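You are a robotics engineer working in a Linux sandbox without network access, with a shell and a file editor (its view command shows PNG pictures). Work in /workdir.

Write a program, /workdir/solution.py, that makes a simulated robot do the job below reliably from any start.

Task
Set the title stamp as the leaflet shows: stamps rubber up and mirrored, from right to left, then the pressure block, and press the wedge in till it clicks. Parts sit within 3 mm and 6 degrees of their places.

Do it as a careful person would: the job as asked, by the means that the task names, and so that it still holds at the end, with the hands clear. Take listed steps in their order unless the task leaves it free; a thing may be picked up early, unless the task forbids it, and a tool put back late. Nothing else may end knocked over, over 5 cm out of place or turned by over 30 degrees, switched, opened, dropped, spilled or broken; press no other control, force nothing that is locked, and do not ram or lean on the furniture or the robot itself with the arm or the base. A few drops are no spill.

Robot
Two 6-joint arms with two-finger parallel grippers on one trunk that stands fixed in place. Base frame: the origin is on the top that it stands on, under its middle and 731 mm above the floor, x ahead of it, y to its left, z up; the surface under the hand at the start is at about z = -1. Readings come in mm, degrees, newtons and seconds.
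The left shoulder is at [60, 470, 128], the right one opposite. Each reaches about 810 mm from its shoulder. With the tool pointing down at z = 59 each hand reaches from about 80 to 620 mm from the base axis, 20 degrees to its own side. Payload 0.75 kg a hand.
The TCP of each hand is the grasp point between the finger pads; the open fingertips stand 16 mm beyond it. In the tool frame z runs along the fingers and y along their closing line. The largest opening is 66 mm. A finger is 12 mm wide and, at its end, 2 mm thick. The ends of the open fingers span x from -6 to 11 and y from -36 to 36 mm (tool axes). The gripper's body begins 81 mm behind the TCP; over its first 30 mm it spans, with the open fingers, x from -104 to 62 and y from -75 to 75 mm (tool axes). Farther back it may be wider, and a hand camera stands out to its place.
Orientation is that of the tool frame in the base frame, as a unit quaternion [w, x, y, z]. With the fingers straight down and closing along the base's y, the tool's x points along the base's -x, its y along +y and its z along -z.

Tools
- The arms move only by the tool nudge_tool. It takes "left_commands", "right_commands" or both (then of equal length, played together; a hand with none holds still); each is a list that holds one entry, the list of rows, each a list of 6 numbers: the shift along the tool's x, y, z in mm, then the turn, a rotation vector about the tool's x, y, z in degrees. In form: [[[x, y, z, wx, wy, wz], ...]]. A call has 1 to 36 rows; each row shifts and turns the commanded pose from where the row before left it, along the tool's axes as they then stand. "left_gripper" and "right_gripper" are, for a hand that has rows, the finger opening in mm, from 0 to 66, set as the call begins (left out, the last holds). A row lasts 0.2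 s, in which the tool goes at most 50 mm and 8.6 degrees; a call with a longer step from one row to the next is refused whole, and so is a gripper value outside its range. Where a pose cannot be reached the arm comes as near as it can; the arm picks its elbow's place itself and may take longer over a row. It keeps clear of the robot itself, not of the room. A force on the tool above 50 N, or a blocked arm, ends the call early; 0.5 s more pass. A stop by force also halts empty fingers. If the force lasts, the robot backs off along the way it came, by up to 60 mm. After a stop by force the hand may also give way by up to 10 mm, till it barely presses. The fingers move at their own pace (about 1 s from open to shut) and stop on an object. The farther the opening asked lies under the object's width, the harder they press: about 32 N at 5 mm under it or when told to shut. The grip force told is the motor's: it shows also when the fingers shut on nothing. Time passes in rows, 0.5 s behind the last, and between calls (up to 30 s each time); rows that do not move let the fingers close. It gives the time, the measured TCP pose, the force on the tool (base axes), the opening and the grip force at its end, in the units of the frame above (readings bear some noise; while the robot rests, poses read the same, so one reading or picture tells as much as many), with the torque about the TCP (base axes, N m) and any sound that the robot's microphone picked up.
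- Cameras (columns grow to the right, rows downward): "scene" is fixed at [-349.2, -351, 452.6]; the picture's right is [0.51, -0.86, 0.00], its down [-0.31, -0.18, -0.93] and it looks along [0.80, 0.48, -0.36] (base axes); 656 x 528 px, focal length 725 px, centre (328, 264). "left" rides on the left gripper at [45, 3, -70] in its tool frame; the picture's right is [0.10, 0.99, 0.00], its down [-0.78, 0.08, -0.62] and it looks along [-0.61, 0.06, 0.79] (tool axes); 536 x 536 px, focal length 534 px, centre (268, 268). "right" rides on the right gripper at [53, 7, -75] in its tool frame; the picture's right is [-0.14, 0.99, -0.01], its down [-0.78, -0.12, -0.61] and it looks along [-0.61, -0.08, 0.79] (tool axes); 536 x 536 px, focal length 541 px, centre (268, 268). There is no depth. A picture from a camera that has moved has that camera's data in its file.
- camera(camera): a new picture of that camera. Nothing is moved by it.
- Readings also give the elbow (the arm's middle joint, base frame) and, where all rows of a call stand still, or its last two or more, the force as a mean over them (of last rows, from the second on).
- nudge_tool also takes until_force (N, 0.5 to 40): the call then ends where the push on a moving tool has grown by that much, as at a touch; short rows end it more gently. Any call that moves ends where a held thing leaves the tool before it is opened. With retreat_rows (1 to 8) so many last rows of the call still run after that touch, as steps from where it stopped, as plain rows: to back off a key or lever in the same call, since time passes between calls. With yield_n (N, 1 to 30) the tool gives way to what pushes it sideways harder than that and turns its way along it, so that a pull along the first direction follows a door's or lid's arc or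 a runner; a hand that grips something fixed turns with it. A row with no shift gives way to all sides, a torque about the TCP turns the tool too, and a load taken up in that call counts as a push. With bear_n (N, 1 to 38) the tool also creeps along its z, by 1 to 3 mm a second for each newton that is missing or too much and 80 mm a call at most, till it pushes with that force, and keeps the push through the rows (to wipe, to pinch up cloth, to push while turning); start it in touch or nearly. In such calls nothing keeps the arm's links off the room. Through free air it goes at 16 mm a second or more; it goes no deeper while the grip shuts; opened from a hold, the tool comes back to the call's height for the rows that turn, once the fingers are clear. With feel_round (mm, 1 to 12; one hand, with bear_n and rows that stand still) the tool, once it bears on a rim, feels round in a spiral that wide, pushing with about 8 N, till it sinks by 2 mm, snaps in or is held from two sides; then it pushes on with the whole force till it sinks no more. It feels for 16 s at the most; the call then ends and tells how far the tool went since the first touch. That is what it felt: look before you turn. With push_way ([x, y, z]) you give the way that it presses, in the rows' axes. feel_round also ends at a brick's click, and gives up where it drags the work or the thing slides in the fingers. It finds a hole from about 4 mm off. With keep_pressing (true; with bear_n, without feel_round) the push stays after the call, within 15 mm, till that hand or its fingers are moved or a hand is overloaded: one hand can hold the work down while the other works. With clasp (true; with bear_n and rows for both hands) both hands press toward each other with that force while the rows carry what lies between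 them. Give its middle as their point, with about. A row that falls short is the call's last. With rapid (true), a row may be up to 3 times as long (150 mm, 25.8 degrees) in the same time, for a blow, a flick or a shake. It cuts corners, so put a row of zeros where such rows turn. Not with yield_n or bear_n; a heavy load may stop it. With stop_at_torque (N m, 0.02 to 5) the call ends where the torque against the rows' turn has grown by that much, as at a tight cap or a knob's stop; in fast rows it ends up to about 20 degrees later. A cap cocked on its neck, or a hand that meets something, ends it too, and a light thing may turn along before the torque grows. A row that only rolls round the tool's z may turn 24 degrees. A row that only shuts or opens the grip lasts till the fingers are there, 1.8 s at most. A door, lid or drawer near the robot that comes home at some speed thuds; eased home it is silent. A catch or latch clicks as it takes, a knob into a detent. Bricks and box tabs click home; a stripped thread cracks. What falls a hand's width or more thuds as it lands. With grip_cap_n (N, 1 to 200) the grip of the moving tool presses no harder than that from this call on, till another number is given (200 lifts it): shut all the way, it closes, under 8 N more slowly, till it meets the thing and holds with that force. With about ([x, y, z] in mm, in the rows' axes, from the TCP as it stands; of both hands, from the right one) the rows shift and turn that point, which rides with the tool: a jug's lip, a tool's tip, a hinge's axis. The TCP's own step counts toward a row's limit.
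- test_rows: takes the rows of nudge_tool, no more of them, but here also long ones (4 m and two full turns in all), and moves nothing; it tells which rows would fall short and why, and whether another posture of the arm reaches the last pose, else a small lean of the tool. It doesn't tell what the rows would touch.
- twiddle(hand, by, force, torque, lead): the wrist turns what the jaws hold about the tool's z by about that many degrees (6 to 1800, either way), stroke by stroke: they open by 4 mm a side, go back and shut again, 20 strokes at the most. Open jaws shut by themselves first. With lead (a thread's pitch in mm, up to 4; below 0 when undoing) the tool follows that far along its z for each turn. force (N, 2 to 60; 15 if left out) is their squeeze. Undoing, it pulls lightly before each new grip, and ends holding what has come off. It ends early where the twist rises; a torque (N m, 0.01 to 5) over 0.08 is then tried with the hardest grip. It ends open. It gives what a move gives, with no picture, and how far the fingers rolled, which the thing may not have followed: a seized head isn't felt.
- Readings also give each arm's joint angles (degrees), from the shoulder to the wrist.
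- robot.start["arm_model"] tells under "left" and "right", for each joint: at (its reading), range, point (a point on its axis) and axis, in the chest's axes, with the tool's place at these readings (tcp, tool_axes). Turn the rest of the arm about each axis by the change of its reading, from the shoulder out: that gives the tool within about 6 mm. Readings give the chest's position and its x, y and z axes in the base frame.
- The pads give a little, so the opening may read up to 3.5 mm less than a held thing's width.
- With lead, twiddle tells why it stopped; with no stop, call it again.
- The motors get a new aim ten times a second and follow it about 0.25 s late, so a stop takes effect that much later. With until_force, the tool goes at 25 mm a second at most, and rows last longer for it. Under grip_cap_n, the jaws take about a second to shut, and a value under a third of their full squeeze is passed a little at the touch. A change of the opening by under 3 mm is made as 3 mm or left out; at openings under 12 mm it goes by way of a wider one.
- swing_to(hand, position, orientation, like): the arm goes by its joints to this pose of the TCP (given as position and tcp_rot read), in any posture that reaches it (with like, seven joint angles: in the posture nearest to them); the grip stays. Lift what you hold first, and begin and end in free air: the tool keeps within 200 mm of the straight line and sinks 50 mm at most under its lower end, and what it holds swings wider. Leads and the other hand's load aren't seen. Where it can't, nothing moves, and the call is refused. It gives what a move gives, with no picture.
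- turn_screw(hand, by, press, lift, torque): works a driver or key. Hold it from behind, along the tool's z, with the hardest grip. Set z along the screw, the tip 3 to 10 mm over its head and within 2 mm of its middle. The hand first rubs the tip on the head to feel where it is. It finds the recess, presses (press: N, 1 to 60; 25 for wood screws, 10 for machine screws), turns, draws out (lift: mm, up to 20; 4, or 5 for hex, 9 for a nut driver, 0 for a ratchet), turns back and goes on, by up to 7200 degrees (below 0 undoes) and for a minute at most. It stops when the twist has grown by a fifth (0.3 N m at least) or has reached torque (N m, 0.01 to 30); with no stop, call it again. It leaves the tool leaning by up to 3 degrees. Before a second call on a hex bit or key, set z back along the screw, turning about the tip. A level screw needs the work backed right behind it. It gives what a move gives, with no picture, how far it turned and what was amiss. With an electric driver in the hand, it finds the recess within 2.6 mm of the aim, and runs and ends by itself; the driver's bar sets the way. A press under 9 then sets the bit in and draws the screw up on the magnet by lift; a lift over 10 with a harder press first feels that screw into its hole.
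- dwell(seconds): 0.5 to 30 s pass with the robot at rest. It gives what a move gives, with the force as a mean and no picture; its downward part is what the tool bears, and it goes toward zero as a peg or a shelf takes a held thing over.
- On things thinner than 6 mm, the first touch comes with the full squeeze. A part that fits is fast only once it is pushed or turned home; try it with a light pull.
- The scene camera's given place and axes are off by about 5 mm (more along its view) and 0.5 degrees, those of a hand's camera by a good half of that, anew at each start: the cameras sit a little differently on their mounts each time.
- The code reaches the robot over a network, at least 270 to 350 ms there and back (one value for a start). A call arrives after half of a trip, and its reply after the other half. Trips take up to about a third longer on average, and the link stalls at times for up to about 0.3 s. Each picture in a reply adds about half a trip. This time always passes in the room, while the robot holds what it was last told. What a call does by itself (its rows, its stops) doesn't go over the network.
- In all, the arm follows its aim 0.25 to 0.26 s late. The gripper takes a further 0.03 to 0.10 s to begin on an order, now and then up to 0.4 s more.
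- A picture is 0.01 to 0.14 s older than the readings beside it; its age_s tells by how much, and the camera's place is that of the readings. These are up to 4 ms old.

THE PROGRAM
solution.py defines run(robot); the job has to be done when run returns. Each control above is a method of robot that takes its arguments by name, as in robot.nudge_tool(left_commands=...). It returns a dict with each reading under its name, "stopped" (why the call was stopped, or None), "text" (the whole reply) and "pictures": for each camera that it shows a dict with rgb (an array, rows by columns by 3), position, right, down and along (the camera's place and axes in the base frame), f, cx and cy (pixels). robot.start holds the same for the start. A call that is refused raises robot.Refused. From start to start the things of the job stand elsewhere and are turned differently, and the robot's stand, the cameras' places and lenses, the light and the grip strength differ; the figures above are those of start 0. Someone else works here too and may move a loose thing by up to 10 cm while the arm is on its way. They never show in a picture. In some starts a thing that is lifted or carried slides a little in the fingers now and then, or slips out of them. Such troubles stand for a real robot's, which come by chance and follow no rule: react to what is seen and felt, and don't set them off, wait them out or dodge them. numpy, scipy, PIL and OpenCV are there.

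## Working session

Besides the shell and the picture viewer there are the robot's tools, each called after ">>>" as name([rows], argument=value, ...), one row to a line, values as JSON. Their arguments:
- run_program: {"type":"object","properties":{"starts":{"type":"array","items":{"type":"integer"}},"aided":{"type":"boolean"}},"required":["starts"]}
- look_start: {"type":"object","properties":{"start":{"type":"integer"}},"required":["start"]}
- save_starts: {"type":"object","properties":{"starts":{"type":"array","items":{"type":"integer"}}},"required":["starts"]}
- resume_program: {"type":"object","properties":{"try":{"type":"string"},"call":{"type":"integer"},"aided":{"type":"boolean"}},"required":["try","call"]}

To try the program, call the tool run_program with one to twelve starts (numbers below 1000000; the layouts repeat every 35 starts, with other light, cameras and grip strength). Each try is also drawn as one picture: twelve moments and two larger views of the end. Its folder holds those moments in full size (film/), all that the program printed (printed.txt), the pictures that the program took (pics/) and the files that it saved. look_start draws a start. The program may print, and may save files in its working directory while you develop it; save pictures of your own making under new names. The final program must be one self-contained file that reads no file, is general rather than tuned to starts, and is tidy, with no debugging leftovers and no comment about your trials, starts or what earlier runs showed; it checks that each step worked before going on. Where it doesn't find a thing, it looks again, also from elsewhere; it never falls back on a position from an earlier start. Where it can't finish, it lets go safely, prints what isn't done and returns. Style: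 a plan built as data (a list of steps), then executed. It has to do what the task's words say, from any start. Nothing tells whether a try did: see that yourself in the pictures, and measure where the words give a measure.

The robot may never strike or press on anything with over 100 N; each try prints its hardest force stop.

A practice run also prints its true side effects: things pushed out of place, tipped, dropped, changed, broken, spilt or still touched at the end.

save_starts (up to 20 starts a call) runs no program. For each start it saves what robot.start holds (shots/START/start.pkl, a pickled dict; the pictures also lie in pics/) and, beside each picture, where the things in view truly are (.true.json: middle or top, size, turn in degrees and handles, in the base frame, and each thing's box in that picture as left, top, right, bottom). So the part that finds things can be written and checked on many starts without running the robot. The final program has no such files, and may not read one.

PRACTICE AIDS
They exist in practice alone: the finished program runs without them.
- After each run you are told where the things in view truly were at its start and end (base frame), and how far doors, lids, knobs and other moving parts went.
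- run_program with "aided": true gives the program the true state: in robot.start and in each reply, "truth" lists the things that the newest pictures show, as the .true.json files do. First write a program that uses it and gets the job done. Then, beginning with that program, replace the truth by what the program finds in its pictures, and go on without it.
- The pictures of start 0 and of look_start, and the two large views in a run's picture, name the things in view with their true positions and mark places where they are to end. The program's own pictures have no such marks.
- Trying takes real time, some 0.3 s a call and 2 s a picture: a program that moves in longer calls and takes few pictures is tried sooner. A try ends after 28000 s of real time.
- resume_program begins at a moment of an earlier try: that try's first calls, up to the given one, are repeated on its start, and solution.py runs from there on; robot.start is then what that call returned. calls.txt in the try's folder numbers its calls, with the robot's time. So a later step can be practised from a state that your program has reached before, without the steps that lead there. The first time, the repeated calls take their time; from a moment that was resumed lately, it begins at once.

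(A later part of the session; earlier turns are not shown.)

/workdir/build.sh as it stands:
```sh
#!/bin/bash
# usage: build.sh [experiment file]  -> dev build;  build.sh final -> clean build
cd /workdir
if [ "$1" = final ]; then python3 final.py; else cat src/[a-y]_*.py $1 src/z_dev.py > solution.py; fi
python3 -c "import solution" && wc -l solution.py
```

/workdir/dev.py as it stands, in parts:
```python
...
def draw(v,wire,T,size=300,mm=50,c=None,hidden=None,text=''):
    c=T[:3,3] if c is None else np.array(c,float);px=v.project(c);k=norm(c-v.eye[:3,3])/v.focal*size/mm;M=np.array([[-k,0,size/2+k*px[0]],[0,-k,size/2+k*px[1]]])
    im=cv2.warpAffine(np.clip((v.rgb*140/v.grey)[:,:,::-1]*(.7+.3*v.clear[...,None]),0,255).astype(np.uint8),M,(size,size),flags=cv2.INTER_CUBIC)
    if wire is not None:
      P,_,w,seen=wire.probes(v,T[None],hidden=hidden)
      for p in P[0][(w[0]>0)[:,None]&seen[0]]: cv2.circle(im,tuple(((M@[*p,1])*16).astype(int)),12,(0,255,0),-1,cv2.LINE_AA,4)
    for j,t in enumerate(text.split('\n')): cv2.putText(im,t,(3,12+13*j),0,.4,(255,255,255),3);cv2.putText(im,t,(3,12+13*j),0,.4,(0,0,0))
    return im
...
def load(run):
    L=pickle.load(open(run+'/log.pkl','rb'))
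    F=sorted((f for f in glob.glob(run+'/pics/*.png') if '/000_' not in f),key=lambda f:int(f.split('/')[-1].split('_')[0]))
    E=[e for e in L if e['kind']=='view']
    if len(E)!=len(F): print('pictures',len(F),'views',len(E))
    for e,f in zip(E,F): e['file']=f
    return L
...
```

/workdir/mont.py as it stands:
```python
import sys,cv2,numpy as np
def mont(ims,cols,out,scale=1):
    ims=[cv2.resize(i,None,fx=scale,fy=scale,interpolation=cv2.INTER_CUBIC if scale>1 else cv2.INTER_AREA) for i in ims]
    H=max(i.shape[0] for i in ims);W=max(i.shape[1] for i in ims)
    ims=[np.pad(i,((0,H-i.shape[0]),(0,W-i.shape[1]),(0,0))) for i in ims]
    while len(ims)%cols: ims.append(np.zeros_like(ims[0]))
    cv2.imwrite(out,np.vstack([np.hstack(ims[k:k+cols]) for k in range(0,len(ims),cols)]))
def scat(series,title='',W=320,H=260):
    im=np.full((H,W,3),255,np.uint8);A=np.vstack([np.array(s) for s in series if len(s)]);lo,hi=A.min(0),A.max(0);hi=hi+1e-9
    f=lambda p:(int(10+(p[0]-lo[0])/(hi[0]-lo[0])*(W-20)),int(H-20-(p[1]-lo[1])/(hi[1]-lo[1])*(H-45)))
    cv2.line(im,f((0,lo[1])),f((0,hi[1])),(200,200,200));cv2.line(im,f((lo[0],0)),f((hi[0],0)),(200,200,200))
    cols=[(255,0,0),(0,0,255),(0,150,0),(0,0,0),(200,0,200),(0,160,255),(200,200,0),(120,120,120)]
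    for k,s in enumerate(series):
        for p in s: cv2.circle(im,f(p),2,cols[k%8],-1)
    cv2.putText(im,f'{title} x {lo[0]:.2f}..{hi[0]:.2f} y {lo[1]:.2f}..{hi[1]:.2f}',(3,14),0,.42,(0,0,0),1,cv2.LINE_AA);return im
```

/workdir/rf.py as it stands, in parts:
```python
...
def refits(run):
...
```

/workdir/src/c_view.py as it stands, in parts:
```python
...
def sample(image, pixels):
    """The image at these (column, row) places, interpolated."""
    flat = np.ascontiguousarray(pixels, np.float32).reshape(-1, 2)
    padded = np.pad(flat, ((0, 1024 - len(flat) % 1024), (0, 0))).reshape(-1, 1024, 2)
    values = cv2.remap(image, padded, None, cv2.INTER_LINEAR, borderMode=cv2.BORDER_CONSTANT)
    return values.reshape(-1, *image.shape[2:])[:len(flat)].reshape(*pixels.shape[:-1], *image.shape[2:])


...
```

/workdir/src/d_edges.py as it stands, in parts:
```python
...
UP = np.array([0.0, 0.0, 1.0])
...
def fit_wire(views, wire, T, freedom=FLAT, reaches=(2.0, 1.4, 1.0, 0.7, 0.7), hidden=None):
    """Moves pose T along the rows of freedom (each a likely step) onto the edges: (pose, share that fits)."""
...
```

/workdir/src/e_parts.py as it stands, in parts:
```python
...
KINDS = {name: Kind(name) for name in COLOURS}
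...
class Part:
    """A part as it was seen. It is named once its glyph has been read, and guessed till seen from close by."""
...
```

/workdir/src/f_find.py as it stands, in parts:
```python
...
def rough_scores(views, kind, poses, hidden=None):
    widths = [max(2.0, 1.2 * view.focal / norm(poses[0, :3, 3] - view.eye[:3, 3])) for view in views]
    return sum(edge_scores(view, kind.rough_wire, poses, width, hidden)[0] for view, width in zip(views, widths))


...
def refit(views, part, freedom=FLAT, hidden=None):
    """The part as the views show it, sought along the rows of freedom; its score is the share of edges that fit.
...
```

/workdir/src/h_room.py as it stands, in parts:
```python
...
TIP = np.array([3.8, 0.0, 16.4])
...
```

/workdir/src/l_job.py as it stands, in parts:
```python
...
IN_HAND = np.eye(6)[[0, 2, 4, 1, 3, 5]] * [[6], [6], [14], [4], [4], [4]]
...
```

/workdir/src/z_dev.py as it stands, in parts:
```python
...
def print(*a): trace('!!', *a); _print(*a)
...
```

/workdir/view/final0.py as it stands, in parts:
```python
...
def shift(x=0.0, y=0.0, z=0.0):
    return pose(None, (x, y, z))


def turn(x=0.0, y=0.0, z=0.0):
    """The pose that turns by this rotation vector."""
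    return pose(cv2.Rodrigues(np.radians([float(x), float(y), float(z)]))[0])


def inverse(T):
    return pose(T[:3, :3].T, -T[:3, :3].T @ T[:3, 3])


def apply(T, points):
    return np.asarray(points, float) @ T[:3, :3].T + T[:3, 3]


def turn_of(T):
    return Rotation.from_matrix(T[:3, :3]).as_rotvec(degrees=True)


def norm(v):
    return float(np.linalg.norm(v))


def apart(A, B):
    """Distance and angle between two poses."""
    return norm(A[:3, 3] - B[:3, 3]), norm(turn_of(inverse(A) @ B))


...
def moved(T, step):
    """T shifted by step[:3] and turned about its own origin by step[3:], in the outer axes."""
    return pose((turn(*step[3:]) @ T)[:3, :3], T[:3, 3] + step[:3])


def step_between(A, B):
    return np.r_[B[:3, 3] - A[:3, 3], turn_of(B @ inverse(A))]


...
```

```bash
cd /workdir && ./build.sh && grep -n "SNAP 24" -A 60 runs/021_start41/trace.txt | cut -c1-220; cat fitstat.py; cat dev.py; cat rf.py
```

```text
1745 solution.py
161:SNAP 24 344 set
162-inspected wedge [189.8  143.99   5.  ] [ 0.39 -0.92  0.  ] 0.59
163-wedge [189.8  143.99   5.  ] right [ 15. -90.   5.] [-0.05  0.12 -0.99] [ 0.   -0.13 -0.99] [ 0.    0.99 -0.13]
164-    refit [355] wedge [ 0.12 -0.02  0.    0.   -0.    0.07] 0.94 of 0.94 0.94 0.94 seen 1.00 paint 0.90 glyph -
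165-    refit [357] wedge [0.07 0.01 0.   0.   0.   0.15] 0.94 of 0.94 0.94 0.94 seen 1.00 paint 0.90 glyph -
166-    refit [363] wedge [-0.17 -0.22  0.1  -0.01  0.75 -0.01] 0.95 of 0.95 0.96 0.41 seen 0.68 paint 0.94 glyph -
167-    refit [365] wedge [-0.01 -0.01  0.01 -0.    0.02 -0.02] 0.99 of 0.99 0.99 0.53 seen 0.68 paint 0.83 glyph -
168-wedge [ 15.45 -88.75   5.  ] left [-105.5    0.    26. ] [-0.   -0.61 -0.79] [ 0.79  0.   -0.61] [-0.61  0.   -0.79]
169-    refit [372] wedge [-0.06  0.05  0.   -0.   -0.    0.26] 0.94 of 0.94 0.94 0.94 seen 1.00 paint 0.49 glyph -
170-    refit [376] wedge [ 0.02  0.06  0.    0.   -0.    0.14] 0.92 of 0.92 0.92 0.92 seen 1.00 paint 0.49 glyph -
171-    refit [384] wedge [-0.03 -0.03  0.17 -0.01  0.12 -0.01] 0.84 of 0.84 0.79 0.97 seen 0.62 paint 0.49 glyph -
172-SNAP 25 384 insert
173-    refit [386] wedge [-0.17  0.01  0.51 -0.    0.05  0.01] 0.91 of 0.91 0.89 0.83 seen 0.63 paint 0.96 glyph -
174-    refit [389] wedge [-1.54  0.01  0.85  0.1   9.86 -0.06] 0.87 of 0.71 0.67 0.87 seen 0.67 paint 0.95 glyph -
175-  rim [-0.71 -0.45 15.48 -0.13  0.22 -0.13]
176-  in [ 0.95  0.71  0.68 -0.1  -0.17 -0.15] [-0.7, 1.0, 2.4]
177-    refit [397] wedge [  0.15   0.42   0.08   0.07 -10.92   0.06] 0.46 of 0.23 0.32 0.46 seen 0.82 paint 0.46 glyph -
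178-    refit [397, 399, 401] wedge [ -4.51   0.91  -0.39  -0.03 -10.99   0.46] 0.56 of 0.20 0.24 0.56 seen 0.65 paint 0.89 glyph -
179-!! wedge: it does not sit right
180-wedge [-110.01    0.91   25.61] left [-105.5    0.    26. ] [ 0.06 -0.   -1.  ] [ 0.13 -0.   -0.99] [ 0.99 -0.    0.13]
181-    refit [403] wedge [ 0.02  0.03  0.   -0.   -0.   -0.15] 0.66 of 0.66 0.70 0.49 seen 0.77 paint 0.95 glyph -
182-    refit [405] wedge [ 0.11 -0.16  0.   -0.    0.   -0.03] 0.65 of 0.65 0.65 0.51 seen 0.66 paint 0.92 glyph -
183-    refit [409] wedge [ 1.95 -0.38 -3.33  1.77 -0.27  0.76] 0.58 of 0.45 0.58 0.53 seen 0.59 paint 0.16 glyph -
184-SNAP 26 409 insert
185-    refit [411] wedge [ 2.67 -0.89 -4.41 -0.24 -1.17  0.09] 0.80 of 0.67 0.80 0.60 seen 0.62 paint 0.69 glyph -
186-    refit [415] wedge [ 0.98 -0.43  0.29  1.15  5.04  0.42] 0.75 of 0.51 0.75 0.77 seen 0.65 paint 0.67 glyph -
187-  rim [ 1.92  1.31 19.25  0.23 -0.54  0.  ]
188-  in [ 8.    1.7  15.99  1.26 -2.13 -0.16] [-0.4, -2.0, 26.0]
189-    refit [424] wedge [ 0.34 -0.49  0.04  0.05  1.13  0.  ] 0.63 of 0.63 0.69 0.46 seen 0.65 paint 0.79 glyph -
190-    refit [430] wedge [-0.15  0.05 -0.12 -0.   -0.75 -0.01] 0.67 of 0.67 0.67 0.62 seen 0.65 paint 0.66 glyph -
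191-  rim [-3.27  1.02 15.1  -0.02  0.4   0.07]
192-  in [-8.06  6.49  4.49  0.06  0.55  0.16] [0.3, 9.4, 16.3]
193-    refit [441] wedge [-0.2   0.16 -2.09  0.05  7.78 -0.05] 0.37 of 0.07 0.13 0.37 seen 0.50 paint 0.07 glyph -
194-    refit [441, 443, 445] wedge [-0.99  1.08 -4.74 -0.2   4.54  0.21] 0.39 of 0.10 0.09 0.39 seen 0.56 paint 0.05 glyph -
195-!! wedge: it is not in its slot
196-noted wedge [-150.45    1.52    5.  ] 0.75
197-inspected wedge [-150.31    1.49    5.  ] [ 1. -0.  0.] 0.58
198-noted wedge [-150.45    1.58    5.  ] 0.61
199-inspected wedge [-150.28    1.49    5.  ] [ 1. -0.  0.] 0.59
200-wedge [-150.28    1.49    5.  ] left [-105.   90.    5.] [ 0. -0. -1.] [-0.  0. -1.] [ 0.87 -0.5  -0.  ]
201-    refit [463] wedge [-0.05  0.05  0.   -0.    0.   -0.04] 0.97 of 0.97 0.97 0.97 seen 0.65 paint 0.92 glyph -
202-    refit [465] wedge [-0.17 -0.03  0.    0.    0.   -0.07] 0.90 of 0.90 0.90 0.90 seen 1.00 paint 0.61 glyph -
203-    refit [470] wedge [-0.15 -0.4   0.04  0.01 -0.52 -0.16] 0.90 of 0.90 0.93 0.92 seen 0.70 paint 0.29 glyph -
204-    refit [472] wedge [-0.09 -0.01  0.12  0.02  0.31 -0.08] 0.93 of 0.93 0.96 0.90 seen 0.70 paint 0.80 glyph -
205-wedge [-104.67   90.15    5.  ] left [-105.5    0.    26. ] [ 0.53 -0.3  -0.79] [ 0.79  0.   -0.61] [-0.61  0.   -0.79]
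206-    refit [478] wedge [ 0.38 -0.44  0.   -0.   -0.    1.56] 0.78 of 0.72 0.78 0.78 seen 1.00 paint 0.60 glyph -
207-    refit [480] wedge [ 0.04  0.04  0.    0.   -0.    0.25] 0.84 of 0.81 0.84 0.84 seen 1.00 paint 0.50 glyph -
208-    refit [484] wedge [-0.97  0.13  1.69 -0.13  3.94 -0.37] 0.92 of 0.80 0.92 0.96 seen 0.68 paint 0.62 glyph -
209-SNAP 27 484 insert
210-    refit [486] wedge [ 0.05 -0.04 -0.23 -0.02  0.07  0.  ] 0.89 of 0.89 0.95 0.86 seen 0.70 paint 0.96 glyph -
211-    refit [489] wedge [-0.11  0.1   0.03 -0.02 -0.36  0.03] 0.83 of 0.83 0.88 0.81 seen 0.68 paint 0.94 glyph -
212-  rim [-0.07  0.17 16.58  0.02  0.25  0.1 ]
213-  in [ 0.56  0.47  1.75  0.14 -0.12  0.09] [1.3, -1.8, 3.1]
214-    refit [496] wedge [-0.21 -0.16  0.69  0.09  0.21 -0.19] 0.91 of 0.76 0.91 0.89 seen 0.70 paint 0.84 glyph -
215-SNAP 28 496 press
216-  press 0.00 [ 0.59 -1.08  1.23] [0.2, -1.3, 2.8]
217-  press 2.00 [ 1.14 -1.08 -0.3 ] [-0.1, -0.5, 4.8]
218-  press 4.00 [ 1.6  -0.98 -0.54] [0.8, -2.0, 10.3]
219-  press 6.00 [ 1.43 -0.75 -0.46] [1.2, -1.4, 8.6]
220-  press 8.00 [-0.75 -0.54 -0.61] [-2.0, -0.6, 11.6]
221-  press 10.00 [-1.22 -0.39 -0.77] [-0.9, 0.9, 14.3]
# statistics of refits over runs
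import sys,glob,pickle,numpy as np,re,collections
S=collections.defaultdict(list)
for r in sorted(sum((glob.glob(f'runs/{a}_start*') for a in sys.argv[1:]),[])):
    L=[e for e in pickle.load(open(r+'/log.pkl','rb')) if e['kind']=='refit']
    T=[l for l in open(r+'/trace.txt') if l.startswith('    refit')]
    for e,l in zip(L,T):
        f=e['freedom'];k='hand' if e['in_hand'] else 'flat' if len(f)==3 else 'seat' if len(e['views'])<4 else 'check'
        d=e['pose']@np.linalg.inv(e['prior']);ang=np.degrees(np.arccos(np.clip((np.trace(d[:3,:3])-1)/2,-1,1)))
        S[k,e['name'] if e['name'] in('block','wedge','star') else 'stamp'].append((e['score'],float(re.search(r'seen (\S+)',l)[1]),np.linalg.norm(e['pose'][:3,3]-e['prior'][:3,3]),ang,r[5:].replace('_start','/')+':'+str(e['views'][-1])))
for k in sorted(S):
    v=S[k];f=lambda i,s:' '.join(f'{x[i]:.2f}@{x[4]}' for x in sorted(v,key=lambda x:s*x[i])[:2])
    print(*k,len(v),'| score med %.2f'%np.median([x[0] for x in v]),f(0,1),'| seen',f(1,1),'| mm',f(2,-1),'| deg',f(3,-1))
import glob,pickle,time
exec(''.join(open(f).read() for f in sorted(glob.glob('/workdir/src/[a-y]_*.py'))))
def trace(*a): pass
from mont import *
np.set_printoptions(precision=2,suppress=True,linewidth=190)
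DATA=[f'runs/006_start{s}' for s in(2,11,15,34)]+[f'runs/005_start{s}' for s in(1,3,10,15,22,33)]
def things(r):
    T=r['truth'];return T['things'] if isinstance(T,dict) else T
def board_of(L):
    H=[t for t in things(L[0]['r']) if t['name']=='stamp holder'][0]
    return shift(*H['centre'][:2],H['foot_top_z'][0])@turn(z=H['yaw'])
def dark_mask(v):
    g=blur(v.rgb.max(2),1.5);m=(g<.5*np.median(v.rgb[:150].max(2))).astype(np.uint8)
    n,l=cv2.connectedComponents(cv2.morphologyEx(m,cv2.MORPH_OPEN,np.ones((9,9))))
    keep=set(l[200:,0])|set(l[200:,-1]);keep.discard(0)
    v.clear*=~grown(np.isin(l,list(keep)),13)
def param_fit(groups,make,p0,sd,reaches=(1.5,1,.7,.5,.5,.4,.4),hidden=None):
    "groups: list of [views,T]; shared shape params"
    p=np.array(p0,float);n=len(p)
    for reach in reaches:
        N=np.diag(1/np.array(sd,float)**2*np.ones(n));b=N@(p0-p);w=make(p);ws=[make(p+1e-4*np.eye(n)[i]) for i in range(n)]
        for g in groups:
            g[1]=T=fit_wire(g[0],w,g[1],reaches=(reach,),hidden=hidden)[0];NN=np.eye(n+3)*1e-6;bb=np.zeros(n+3)
            for v in g[0]:
                px=max(1.5,reach*v.focal/min(170,norm(T[:3,3]-v.eye[:3,3])));ac,off,wt,st=edge_offsets(v,contrast_image(v,.6),w,T,px,hidden)
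                h=v.project(apply(T,w.ends.mean(1)))
                J=np.array([((v.project(apply(T,x.ends.mean(1)))-h)*ac).sum(1)/1e-4 for x in ws]+[((v.project(apply(moved(T,1e-3*f),w.ends.mean(1)))-h)*ac).sum(1)/1e-3 for f in FLAT])
                t=wt*st/(1+(off/(.5*px))**4)/8;NN+=(J*t)@J.T;bb+=J@(t*off)
            K=NN[:n,n:]@np.linalg.inv(NN[n:,n:]);N+=NN[:n,:n]-K@NN[n:,:n];b+=bb[:n]-K@bb[n:]
        p=p+np.linalg.solve(N,b)
    return p,np.sqrt(np.diag(np.linalg.inv(N)))
def draw(v,wire,T,size=300,mm=50,c=None,hidden=None,text=''):
    c=T[:3,3] if c is None else np.array(c,float);px=v.project(c);k=norm(c-v.eye[:3,3])/v.focal*size/mm;M=np.array([[-k,0,size/2+k*px[0]],[0,-k,size/2+k*px[1]]])
    im=cv2.warpAffine(np.clip((v.rgb*140/v.grey)[:,:,::-1]*(.7+.3*v.clear[...,None]),0,255).astype(np.uint8),M,(size,size),flags=cv2.INTER_CUBIC)
    if wire is not None:
      P,_,w,seen=wire.probes(v,T[None],hidden=hidden)
      for p in P[0][(w[0]>0)[:,None]&seen[0]]: cv2.circle(im,tuple(((M@[*p,1])*16).astype(int)),12,(0,255,0),-1,cv2.LINE_AA,4)
    for j,t in enumerate(text.split('\n')): cv2.putText(im,t,(3,12+13*j),0,.4,(255,255,255),3);cv2.putText(im,t,(3,12+13*j),0,.4,(0,0,0))
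    return im
def data_views(run):
    out=pickle.load(open('eyes.pkl','rb'));L=pickle.load(open(run+'/log.pkl','rb'));B=board_of(L)
    for r in out[run]:
        if r['tag']=='fric' or r['tag']=='finger' and L[r['i']]['r'][r['h']+'_finger_gap']<60: continue
        e=L[r['i']];v=View(e['p'],r['eye']);dark_mask(v);bare_board(v,6);v.info=r;v.B=B;v.things=things(e);v.e=e
        yield v

def load(run):
    L=pickle.load(open(run+'/log.pkl','rb'))
    F=sorted((f for f in glob.glob(run+'/pics/*.png') if '/000_' not in f),key=lambda f:int(f.split('/')[-1].split('_')[0]))
    E=[e for e in L if e['kind']=='view']
    if len(E)!=len(F): print('pictures',len(F),'views',len(E))
    for e,f in zip(E,F): e['file']=f
    return L
def log_view(run,e,B=None):
    rgb=cv2.imread(e['file'])[:,:,::-1]
    v=View(dict(rgb=rgb,f=e['focal'],cx=e['centre'][0]+.5,cy=e['centre'][1]+.5),e['eye']);v.grey=e['grey'];v.on_grid=e['on_grid']
    v.tool=e['eye']@inverse(e['mount'])
    for f in finger_points(e['gap']): v.hide(apply(v.tool,f),6)
    v.e=e;v.n=e['n'];v.B=B;v.things=things(e) if e['truth'] else []
    return v
def run_views(run):
    L=load(run);B=board_of(L) if L[0]['r'].get('truth') else None
    for e in L:
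        if e['kind']=='view': yield log_view(run,e,B)
def view_n(run,n): return log_view(run,[e for e in load(run) if e['kind']=='view' and e['n']==n][0])
def whole(v,text=None):
    im=np.clip((v.rgb*140/v.grey)[:,:,::-1],0,255).astype(np.uint8).copy()
    cv2.drawContours(im,cv2.findContours(np.uint8(v.clear>0),cv2.RETR_LIST,1)[0],-1,(0,255,0),1)
    cv2.putText(im,text or str(v.n),(5,25),0,.8,(0,0,255),2);return im
"""python3 rf.py RUN n n n : draws prior and result of the refits at these views"""
import sys
from dev import *
def refits(run):
    L=load(run);V={e['n']:e for e in L if e['kind']=='view'}
    for e in L:
        if e['kind']=='refit':
            def views(e=e):
                vs=[log_view(run,V[n]) for n in e['views']]
                for v,eye in zip(vs,e['eyes']): v.eye=eye
                return vs
            yield e,views
if __name__=='__main__':
    run='runs/'+sys.argv[1];ims=[]
    for e,views in refits(run):
        if str(e['views'][-1]) in sys.argv[2:]:
            k=KINDS[e['name']];hid=e['boxes'] and hidden_by(e['boxes'])
            for v in views(): ims+=[draw(v,k.wire if e['named'] else k.body_wire,T,330,55,c=e['prior'][:3,3],hidden=hid,text=f'{v.n} {t}') for T,t in((e['prior'],'prior'),(e['pose'],'%.2f'%e['score']))]
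    mont(ims,min(6,len(ims)),'view/a.png',1)
```

```bash
cd /workdir && cat > t26.py <<'E'
from rf import *
run='runs/021_start41';ims=[]
for e,views in refits(run):
    if e['views'][-1] in (384,386,389):
        k=KINDS[e['name']];v=views()[0]
        if e['views'][-1]==384: c=e['prior'][:3,3]
        ims+=[draw(v,None,e['prior'],450,55,c=c,text=str(v.n))]
for e,views in refits(run):
    if e['views'][-1] in (384,386,389):
        k=KINDS[e['name']];v=views()[0]
        ims+=[draw(v,k.body_wire,e['pose'],450,55,c=c,text=str(v.n))]
mont(ims,3,'view/a.png',1)
E
python3 t26.py
```

```text
(no output)
```

View /workdir/view/a.png

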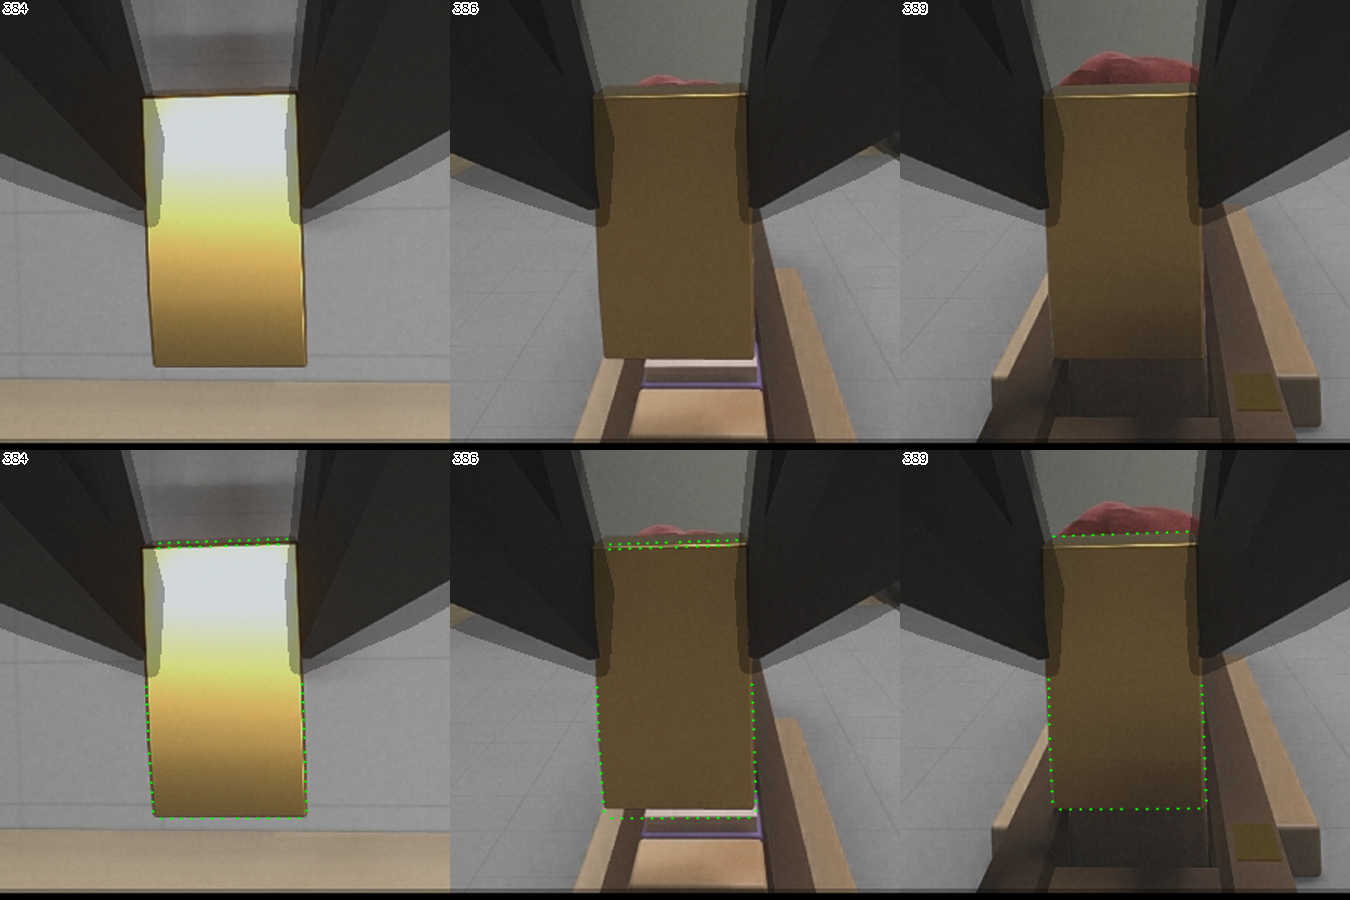

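```bash
cd /workdir && cat reg.py; cat > t27.py <<'E'
# in-hand changes between successive gauges
from rf import *
import sys
for run in sorted(sum((glob.glob(f'runs/{a}_start*') for a in sys.argv[1:]),[])):
    out=[]
    L=pickle.load(open(run+'/log.pkl','rb'));prev=False
    for e in L:
        if e['kind']!='refit': continue
        if e['in_hand'] and prev:
            d=step_between(e['prior'],e['pose'])
            if norm(d[:3])>1.0 or norm(d[3:])>2.5: out.append(f"{e['name']}@{e['views'][0]} {d[0]:.1f},{d[2]:.1f},{d[4]:.0f}d")
        prev=e['in_hand']
    if out: print(run[5:],out)
E
python3 t27.py 018 019 020 021
```

```text
import sys,random,collections
import dev
from rf import *
def cases(batches,per=14):
    S=collections.defaultdict(list)
    for r in sorted(sum((glob.glob(f'runs/{a}_start*') for a in batches),[])):
        for e,views in refits(r):
            k='hand' if e['in_hand'] else 'flat' if len(e['freedom'])==3 else 'seat' if len(e['views'])==1 else None
            if k and e['score']>.3: S[k,e['name'] if e['name'] in('block','wedge') else 'stamp'].append((e,views,r[5:].replace('_start','/')+':'+str(e['views'][-1])))
    random.seed(1)
    for k in sorted(S):
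        v=sorted(S[k],key=lambda c:c[0]['score']);m=per*(2 if k[1]=='stamp' else 1)//2
        w=sorted(v[m:],key=lambda c:-apart(c[0]['pose'],c[0]['prior'])[0])
        yield k,v[:m]+w[:m]+random.sample(w[m:],min(m,len(w[m:])))
def evaluate(C):
    for k,cs in C:
        P=[];N=[]
        for e,views,tag in cs:
            vs=views();kind=KINDS[e['name']];hid=e['boxes'] and hidden_by(e['boxes']);fr={'hand':dev.IN_HAND,'flat':dev.FLAT,'seat':dev.IN_CHANNEL}[k[0]]
            p=dev.refit(vs,Part(kind,e['prior'],named=e['named']),fr,hid);P.append((p.score,*apart(p.pose,e['prior'])))
            bad={'hand':e['prior']@turn(x=45)@shift(y=8),'flat':shift(25,25)@e['prior'],'seat':shift(-20)@e['prior']}[k[0]]
            N.append(dev.refit(vs,Part(kind,bad,named=e['named']),fr,hid).score)
        P=np.array(P);print(*k,len(P),'pos',np.sort(P[:,0])[:3],'med %.2f'%np.median(P[:,0]),'neg',np.sort(N)[-3:],'mm %.2f %.2f deg %.2f %.2f'%(P[:,1].mean(),P[:,1].max(),P[:,2].mean(),P[:,2].max()))
if __name__=='__main__':
    C=list(cases(['018','019']))
    if sys.argv[1]=='log':
        def ci(view,sigma):
            mix=np.array([[1/3,1.3,.65],[1/3,-1.3,.65],[1/3,0,-1.3]],np.float32)
            im=blur((view.rgb/view.grey.astype(np.float32))@mix,sigma);im[...,0]=1.1*np.log(im[...,0]+.1);return im
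        dev.contrast_image=ci
    if sys.argv[1]=='sqrt':
        def ci(view,sigma):
            mix=np.array([[1/3,1.3,.65],[1/3,-1.3,.65],[1/3,0,-1.3]],np.float32)
            return blur(2*np.sqrt(view.rgb/view.grey.astype(np.float32)+.02)@mix,sigma)
        dev.contrast_image=ci
    evaluate(C)
018_start13 ['T@134 0.9,-0.9,2d']
018_start18 ['T@132 0.9,-0.7,2d', 'heart@175 1.1,-0.3,3d', 'wedge@363 0.3,0.3,3d']
018_start19 ['O@85 1.0,-0.5,3d']
018_start20 ['block@343 0.7,-1.0,2d', 'wedge@387 0.5,-1.5,-2d']
018_start21 ['heart@197 0.9,-2.0,-1d']
019_start23 ['M@59 0.5,1.0,-1d', 'T@129 0.4,1.2,-0d', 'T@132 0.2,-2.2,-4d', 'heart@177 0.8,-1.1,1d']
019_start24 ['O@113 1.0,-0.7,2d', 'wedge@401 -1.0,1.6,-1d']
019_start25 ['T@127 1.1,-0.7,3d', 'F@225 0.9,-0.7,2d']
019_start26 ['N@104 0.5,-1.0,-1d', 'T@127 -0.3,-1.1,-4d', 'wedge@376 1.3,-3.2,-5d']
019_start28 ['wedge@373 1.4,-4.4,-8d']
019_start30 ['O@82 0.8,-0.8,2d', 'N@102 -0.4,2.3,0d']
019_start31 ['O@214 0.5,0.2,3d', 'F@233 0.0,1.7,-0d', 'wedge@382 1.1,-2.4,-2d']
020_start14 ['T@168 0.8,-0.6,0d', 'T@194 0.5,-2.2,2d', 'M@379 -0.1,1.9,-0d', 'block@424 0.2,1.1,-1d']
020_start27 ['wedge@394 0.1,0.7,1d']
020_start35 ['block@348 0.5,-2.1,1d', 'block@352 -0.4,1.6,-0d']
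020_start37 ['T@145 0.9,-1.0,2d']
020_start49 ['T@193 -1.2,-0.8,-8d', 'F@327 -0.4,-0.6,-3d', 'wedge@500 -0.6,0.5,-2d', 'wedge@505 -0.0,0.7,1d']
021_start39 ['N@104 0.7,-1.8,-1d']
021_start41 ['block@333 0.4,0.2,5d', 'wedge@389 -1.5,0.8,10d', 'wedge@411 2.7,-4.4,-1d', 'wedge@415 1.0,0.3,5d']
021_start43 ['heart@193 0.9,-1.9,-1d', 'F@260 0.4,1.6,-1d']
021_start44 ['E@282 0.2,1.7,-0d']
021_start45 ['T@126 0.4,0.9,0d', 'E@297 0.6,1.0,0d']
021_start46 ['heart@182 0.1,1.2,-1d']
```

```bash
cd /workdir && cat > hb.py <<'E'
# in-hand benchmark: synthetic slides
import dev,random,sys,collections
from rf import *
def build():
    S=collections.defaultdict(list)
    for r in sorted(sum((glob.glob(f'runs/{a}_start*') for a in ('018','019','020','021')),[])):
        if r.endswith('start41'): continue
        prev=None
        for e,views in refits(r):
            if e['in_hand']:
                if prev is None: prev=e['prior'];first=True
                else: first=False
                up=None
                S[e['name'] if e['name'] in('block','wedge') else 'stamp'].append((e,views,prev,first,r[5:].replace('_start','/')+':'+str(e['views'][-1])))
            else: prev=None
    random.seed(0)
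    return {k:[(e,views()[0],T,tag) for e,views,T,first,tag in random.sample([c for c in v if not c[3]],n)] for (k,v),n in zip(sorted(S.items()),(30,40,70))}
def evaluate(C,fit,kinds=('wedge','block','stamp'),slides=((0,0,0),(1,1,5),(-1,-1,-5),(1.5,-1.5,9),(-1.5,1.5,-9)),show=4):
    for k in kinds:
        R=[];t=time.process_time()
        for e,v,T,tag in C[k]:
            kind=KINDS[e['name']];row=[]
            for dx,dz,a in slides:
                P=shift(dx,0,dz)@shift(*TIP-[0,0,4])@turn(y=a)@shift(*-(TIP-[0,0,4]))@T
                p=fit([v],Part(kind,P,named=e['named']));d=inverse(T)@p.pose
                foot=apply(d,-kind.half*UP)+kind.half*UP
                row.append((norm(foot[:2]),norm(turn_of(d)),p.score))
            R.append(row)
        R=np.array(R);f=lambda x:'%.2f/%.2f/%.2f'%(np.median(x),np.percentile(x,90),x.max())
        worst=np.argsort(-R[:,:,1].max(1))[:show]
        print(k,'still mm',f(R[:,0,0]),'deg',f(R[:,0,1]),'| slid mm',f(R[:,1:,0]),'deg',f(R[:,1:,1]),'>8:',(R[:,:,1]>8).sum(),'minscore %.2f'%R[...,2].min(),[C[k][i][3] for i in worst],'%.2fs'%((time.process_time()-t)/R[...,0].size))
if __name__=='__main__':
    C=build();evaluate(C,lambda v,p:dev.refit(v,p,dev.IN_HAND))
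E
time python3 hb.py
```

```text
wedge still mm 0.27/0.82/11.36 deg 0.30/1.80/16.94 | slid mm 1.70/9.00/21.93 deg 4.64/21.78/31.44 >8: 103 minscore 0.41 ['021/43:385', '021/43:390', '021/39:359', '019/17:390'] 0.10s
block still mm 0.27/0.68/1.89 deg 0.18/1.31/6.61 | slid mm 0.70/3.40/11.78 deg 1.76/13.23/32.43 >8: 29 minscore 0.42 ['020/35:352', '018/21:375', '018/21:378', '019/26:330'] 0.10s
stamp still mm 0.30/0.73/1.58 deg 0.15/1.52/1.97 | slid mm 0.50/2.30/5.18 deg 0.77/5.61/10.37 >8: 6 minscore 0.48 ['021/43:327', '021/38:258', '021/40:104', '019/31:307'] 0.12s
real	1m18.535s
user	1m17.533s
sys	0m0.939s
```

```bash
cd /workdir && cat > t28.py <<'E'
from hb import *
C=build();ims=[];n=0
for e,v,T,tag in C['wedge']:
    kind=KINDS['wedge']
    for dx,dz,a in ((1,1,5),(-1,-1,-5)):
        P=shift(dx,0,dz)@shift(*TIP-[0,0,4])@turn(y=a)@shift(*-(TIP-[0,0,4]))@T
        p=refit([v],Part(kind,P),IN_HAND);d=apart(T,p.pose)
        if d[1]>8 and n<8:
            q=fit_wire([v],kind.wire,T,IN_HAND);n+=1
            ims+=[draw(v,kind.wire,q[0],330,55,c=T[:3,3],text=f'{tag} true {q[1]:.2f} {apart(T,q[0])[1]:.1f}'),draw(v,kind.wire,p.pose,330,55,c=T[:3,3],text=f'{p.score:.2f} {d[0]:.1f} {d[1]:.1f}')]
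            break
mont(ims,4,'view/a.png',1)
E
python3 t28.py
```

```text
(no output)
```

View /workdir/view/a.png

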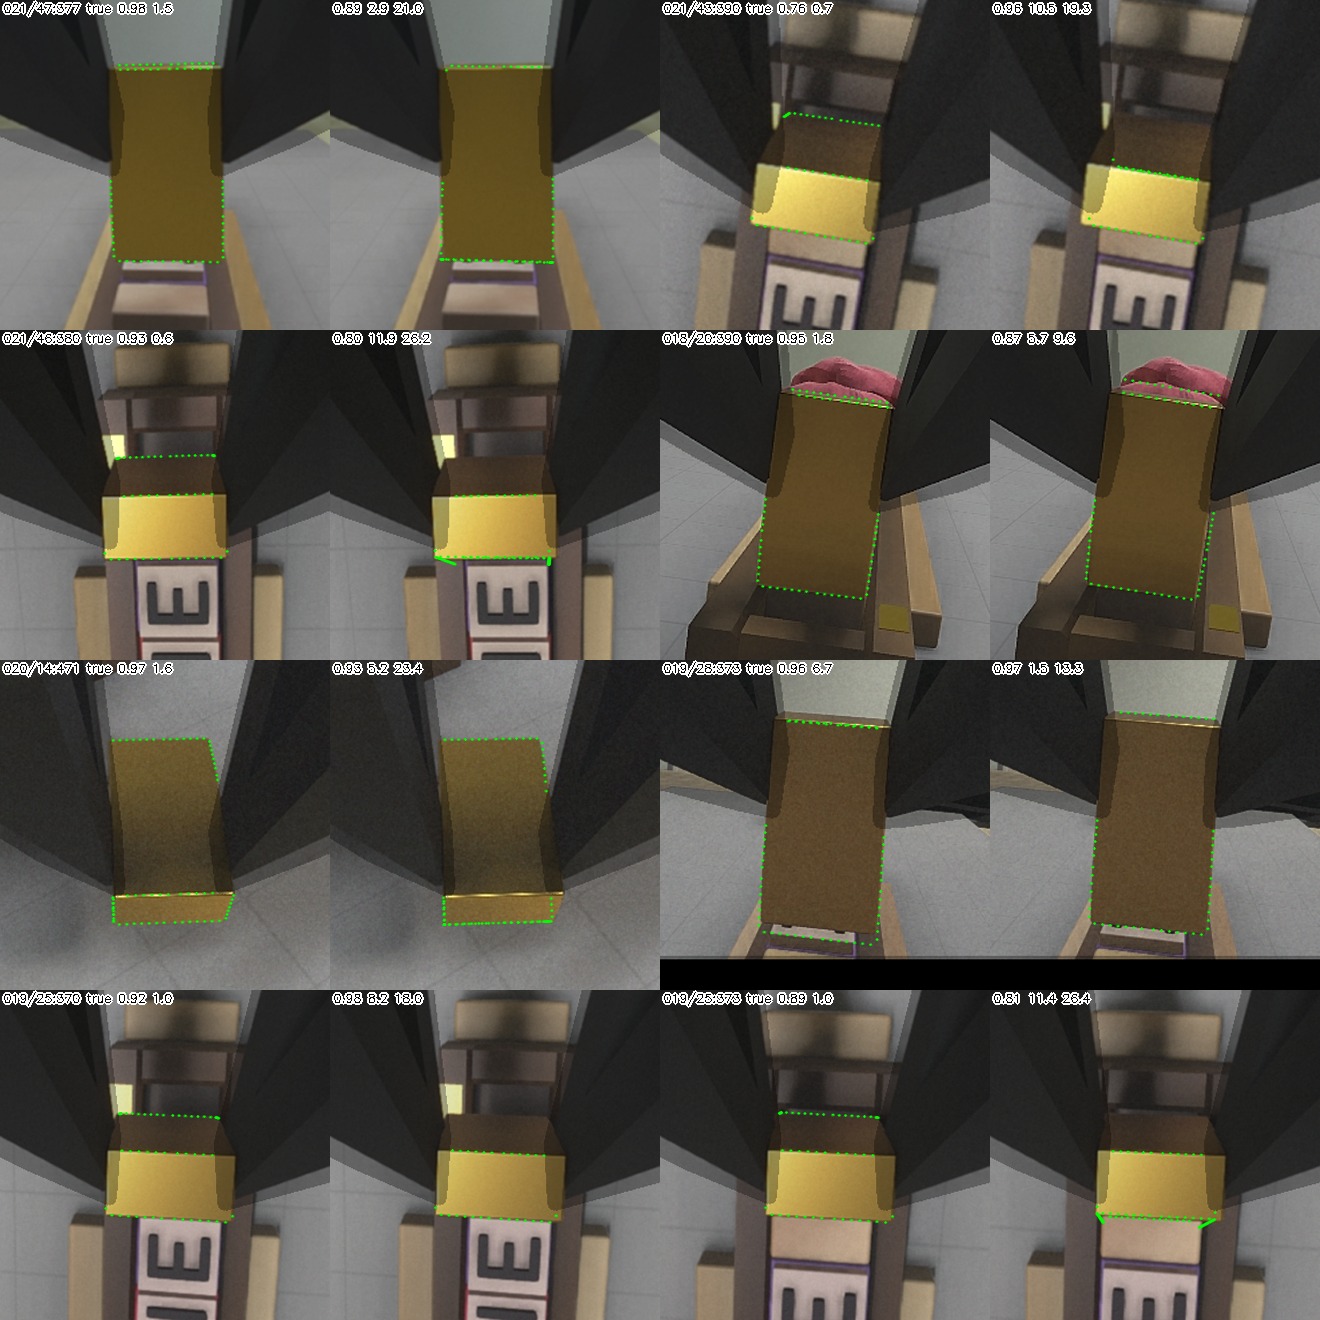

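```bash
cd /workdir && cat > t29.py <<'E'
from hb import *
def about(freedom,lever):
    return freedom+np.pad(np.cross(np.radians(freedom[:,3:]),lever),((0,0),(0,3)))
def make(sig,pen,power,bands):
    def fit(views,part,hidden=None):
        freedom=about(np.eye(6)[[4,0,2,1,3,5]]*np.array(sig)[:,None],part.place-(TIP-[0,0,3]))
        kind=part.kind
        steps=np.array(list(itertools.product(np.linspace(-1.5,1.5,9),repeat=3)))@freedom[:3]
        poses=np.array([moved(part.pose,s) for s in steps]);wire=kind.wire if part.named else kind.body_wire
        sc=rough_scores(views,kind,poses,hidden)
        starts=[P[np.argmax(s)] for P,s in zip(np.array_split(poses,bands),np.array_split(sc,bands))]
        fits=[fit_wire(views,wire,s,w,hidden=hidden) for s,w in [(part.pose,freedom/16),(part.pose,freedom)]+[(s,freedom) for s in starts]]
        strays=np.array([norm(step_between(part.pose,T)@np.linalg.pinv(freedom)) for T,_ in fits])
        T,share=fits[np.argmax([s for _,s in fits]-pen*strays**power)]
        return Part(kind,T,share,part.named)
    return fit
C=build()
for a in eval(sys.argv[1]):
    print(a);evaluate(C,make(*a),kinds=sys.argv[2:],slides=((0,0,0),(.7,.7,5),(-.7,-.7,-5),(1,-1,10),(-1,1,-10)),show=2)
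E
(python3 t29.py "[((8,2,2,1,2,2),.1,1,3),((8,2,2,1,2,2),.1,1,9)]" wedge block > o1.txt &  python3 t29.py "[((8,3,3,1,2,2),.1,1,3),((8,1.5,1.5,1,2,2),.06,1,9)]" wedge block > o2.txt; wait); cat o1.txt o2.txt
```

```text
((8, 2, 2, 1, 2, 2), 0.1, 1, 3)
wedge still mm 0.31/1.15/1.74 deg 0.74/2.27/3.69 | slid mm 0.51/3.02/14.06 deg 1.36/7.03/22.45 >8: 25 minscore 0.68 ['019/17:387', '021/43:390'] 0.06s
block still mm 0.31/0.68/0.98 deg 0.42/1.33/1.53 | slid mm 0.45/1.26/4.66 deg 0.90/2.80/12.25 >8: 6 minscore 0.67 ['021/42:329', '021/38:327'] 0.06s
((8, 2, 2, 1, 2, 2), 0.1, 1, 9)
wedge still mm 0.33/1.15/1.74 deg 0.82/2.05/3.69 | slid mm 0.48/2.75/10.18 deg 1.19/5.95/20.96 >8: 21 minscore 0.71 ['021/43:390', '020/27:394'] 0.10s
block still mm 0.32/0.67/0.96 deg 0.43/1.33/1.53 | slid mm 0.41/1.13/4.66 deg 0.86/1.91/11.96 >8: 4 minscore 0.71 ['021/42:329', '019/23:347'] 0.10s
((8, 3, 3, 1, 2, 2), 0.1, 1, 3)
wedge still mm 0.29/1.05/1.81 deg 0.51/2.01/3.38 | slid mm 0.53/3.09/10.67 deg 1.50/8.31/20.66 >8: 30 minscore 0.69 ['021/43:390', '020/27:394'] 0.06s
block still mm 0.32/0.67/1.02 deg 0.32/1.23/1.49 | slid mm 0.52/1.74/4.66 deg 0.96/5.74/15.80 >8: 9 minscore 0.67 ['021/44:314', '021/42:329'] 0.06s
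((8, 1.5, 1.5, 1, 2, 2), 0.06, 1, 9)
wedge still mm 0.36/1.15/9.53 deg 0.76/2.12/18.02 | slid mm 0.47/2.45/13.24 deg 1.18/5.32/22.88 >8: 20 minscore 0.74 ['018/19:392', '021/43:390'] 0.10s
block still mm 0.33/0.68/2.60 deg 0.65/1.34/7.77 | slid mm 0.40/0.94/3.82 deg 0.86/1.49/8.47 >8: 2 minscore 0.74 ['019/23:347', '021/42:329'] 0.11s
```

```bash
cd /workdir && (python3 t29.py "[((8,2.5,2.5,1,2,2),.17,.5,5),((8,2,2,1,2,2),.14,1,5)]" wedge block stamp > o1.txt &  python3 t29.py "[((7,2,2,1,2,2),.1,1.5,5),((10,2,2,1.5,3,3),.14,1,5)]" wedge block stamp > o2.txt; wait); cat o1.txt o2.txt
```

```text
((8, 2.5, 2.5, 1, 2, 2), 0.17, 0.5, 5)
wedge still mm 0.21/1.12/10.17 deg 0.27/1.76/17.62 | slid mm 0.52/3.06/14.61 deg 1.36/7.28/22.17 >8: 29 minscore 0.70 ['019/17:387', '021/43:390'] 0.07s
block still mm 0.11/0.59/1.00 deg 0.19/1.11/1.50 | slid mm 0.45/1.41/4.66 deg 0.90/4.71/15.75 >8: 8 minscore 0.71 ['019/26:330', '021/44:314'] 0.07s
stamp still mm 0.24/0.68/1.05 deg 0.13/1.26/1.90 | slid mm 0.41/1.04/12.22 deg 0.62/1.89/22.95 >8: 4 minscore 0.60 ['021/39:198', '021/43:327'] 0.08s
((8, 2, 2, 1, 2, 2), 0.14, 1, 5)
wedge still mm 0.32/1.11/1.74 deg 0.68/2.03/3.24 | slid mm 0.53/3.00/10.18 deg 1.25/6.58/20.96 >8: 24 minscore 0.62 ['021/43:390', '020/27:394'] 0.08s
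block still mm 0.24/0.67/0.98 deg 0.27/1.06/1.53 | slid mm 0.42/1.37/4.66 deg 0.89/2.07/9.98 >8: 4 minscore 0.71 ['019/23:347', '021/42:329'] 0.08s
stamp still mm 0.25/0.67/1.01 deg 0.15/1.19/1.90 | slid mm 0.40/0.96/5.24 deg 0.61/1.62/10.56 >8: 3 minscore 0.59 ['021/45:300', '021/43:327'] 0.09s
((7, 2, 2, 1, 2, 2), 0.1, 1.5, 5)
wedge still mm 0.32/1.12/1.74 deg 0.81/1.75/3.22 | slid mm 0.55/3.05/10.55 deg 1.37/7.81/20.76 >8: 27 minscore 0.61 ['021/43:390', '020/27:394'] 0.07s
block still mm 0.32/0.67/0.99 deg 0.43/1.34/1.53 | slid mm 0.43/1.38/4.55 deg 0.83/3.06/10.10 >8: 3 minscore 0.67 ['019/23:347', '021/38:327'] 0.07s
stamp still mm 0.33/0.75/1.01 deg 0.44/1.18/1.90 | slid mm 0.39/0.88/5.39 deg 0.61/1.58/10.55 >8: 4 minscore 0.53 ['021/45:300', '021/43:327'] 0.08s
((10, 2, 2, 1.5, 3, 3), 0.14, 1, 5)
wedge still mm 0.29/1.03/2.09 deg 0.76/2.16/3.38 | slid mm 0.53/2.73/10.56 deg 1.34/4.85/20.76 >8: 21 minscore 0.65 ['021/43:390', '020/49:505'] 0.08s
block still mm 0.19/0.71/1.01 deg 0.30/1.36/1.70 | slid mm 0.43/1.26/4.65 deg 0.93/2.64/12.33 >8: 5 minscore 0.68 ['021/42:329', '021/38:327'] 0.08s
stamp still mm 0.24/0.68/1.03 deg 0.16/1.21/1.95 | slid mm 0.40/0.97/5.18 deg 0.65/1.89/9.79 >8: 1 minscore 0.56 ['021/43:327', '021/39:153'] 0.09s
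```

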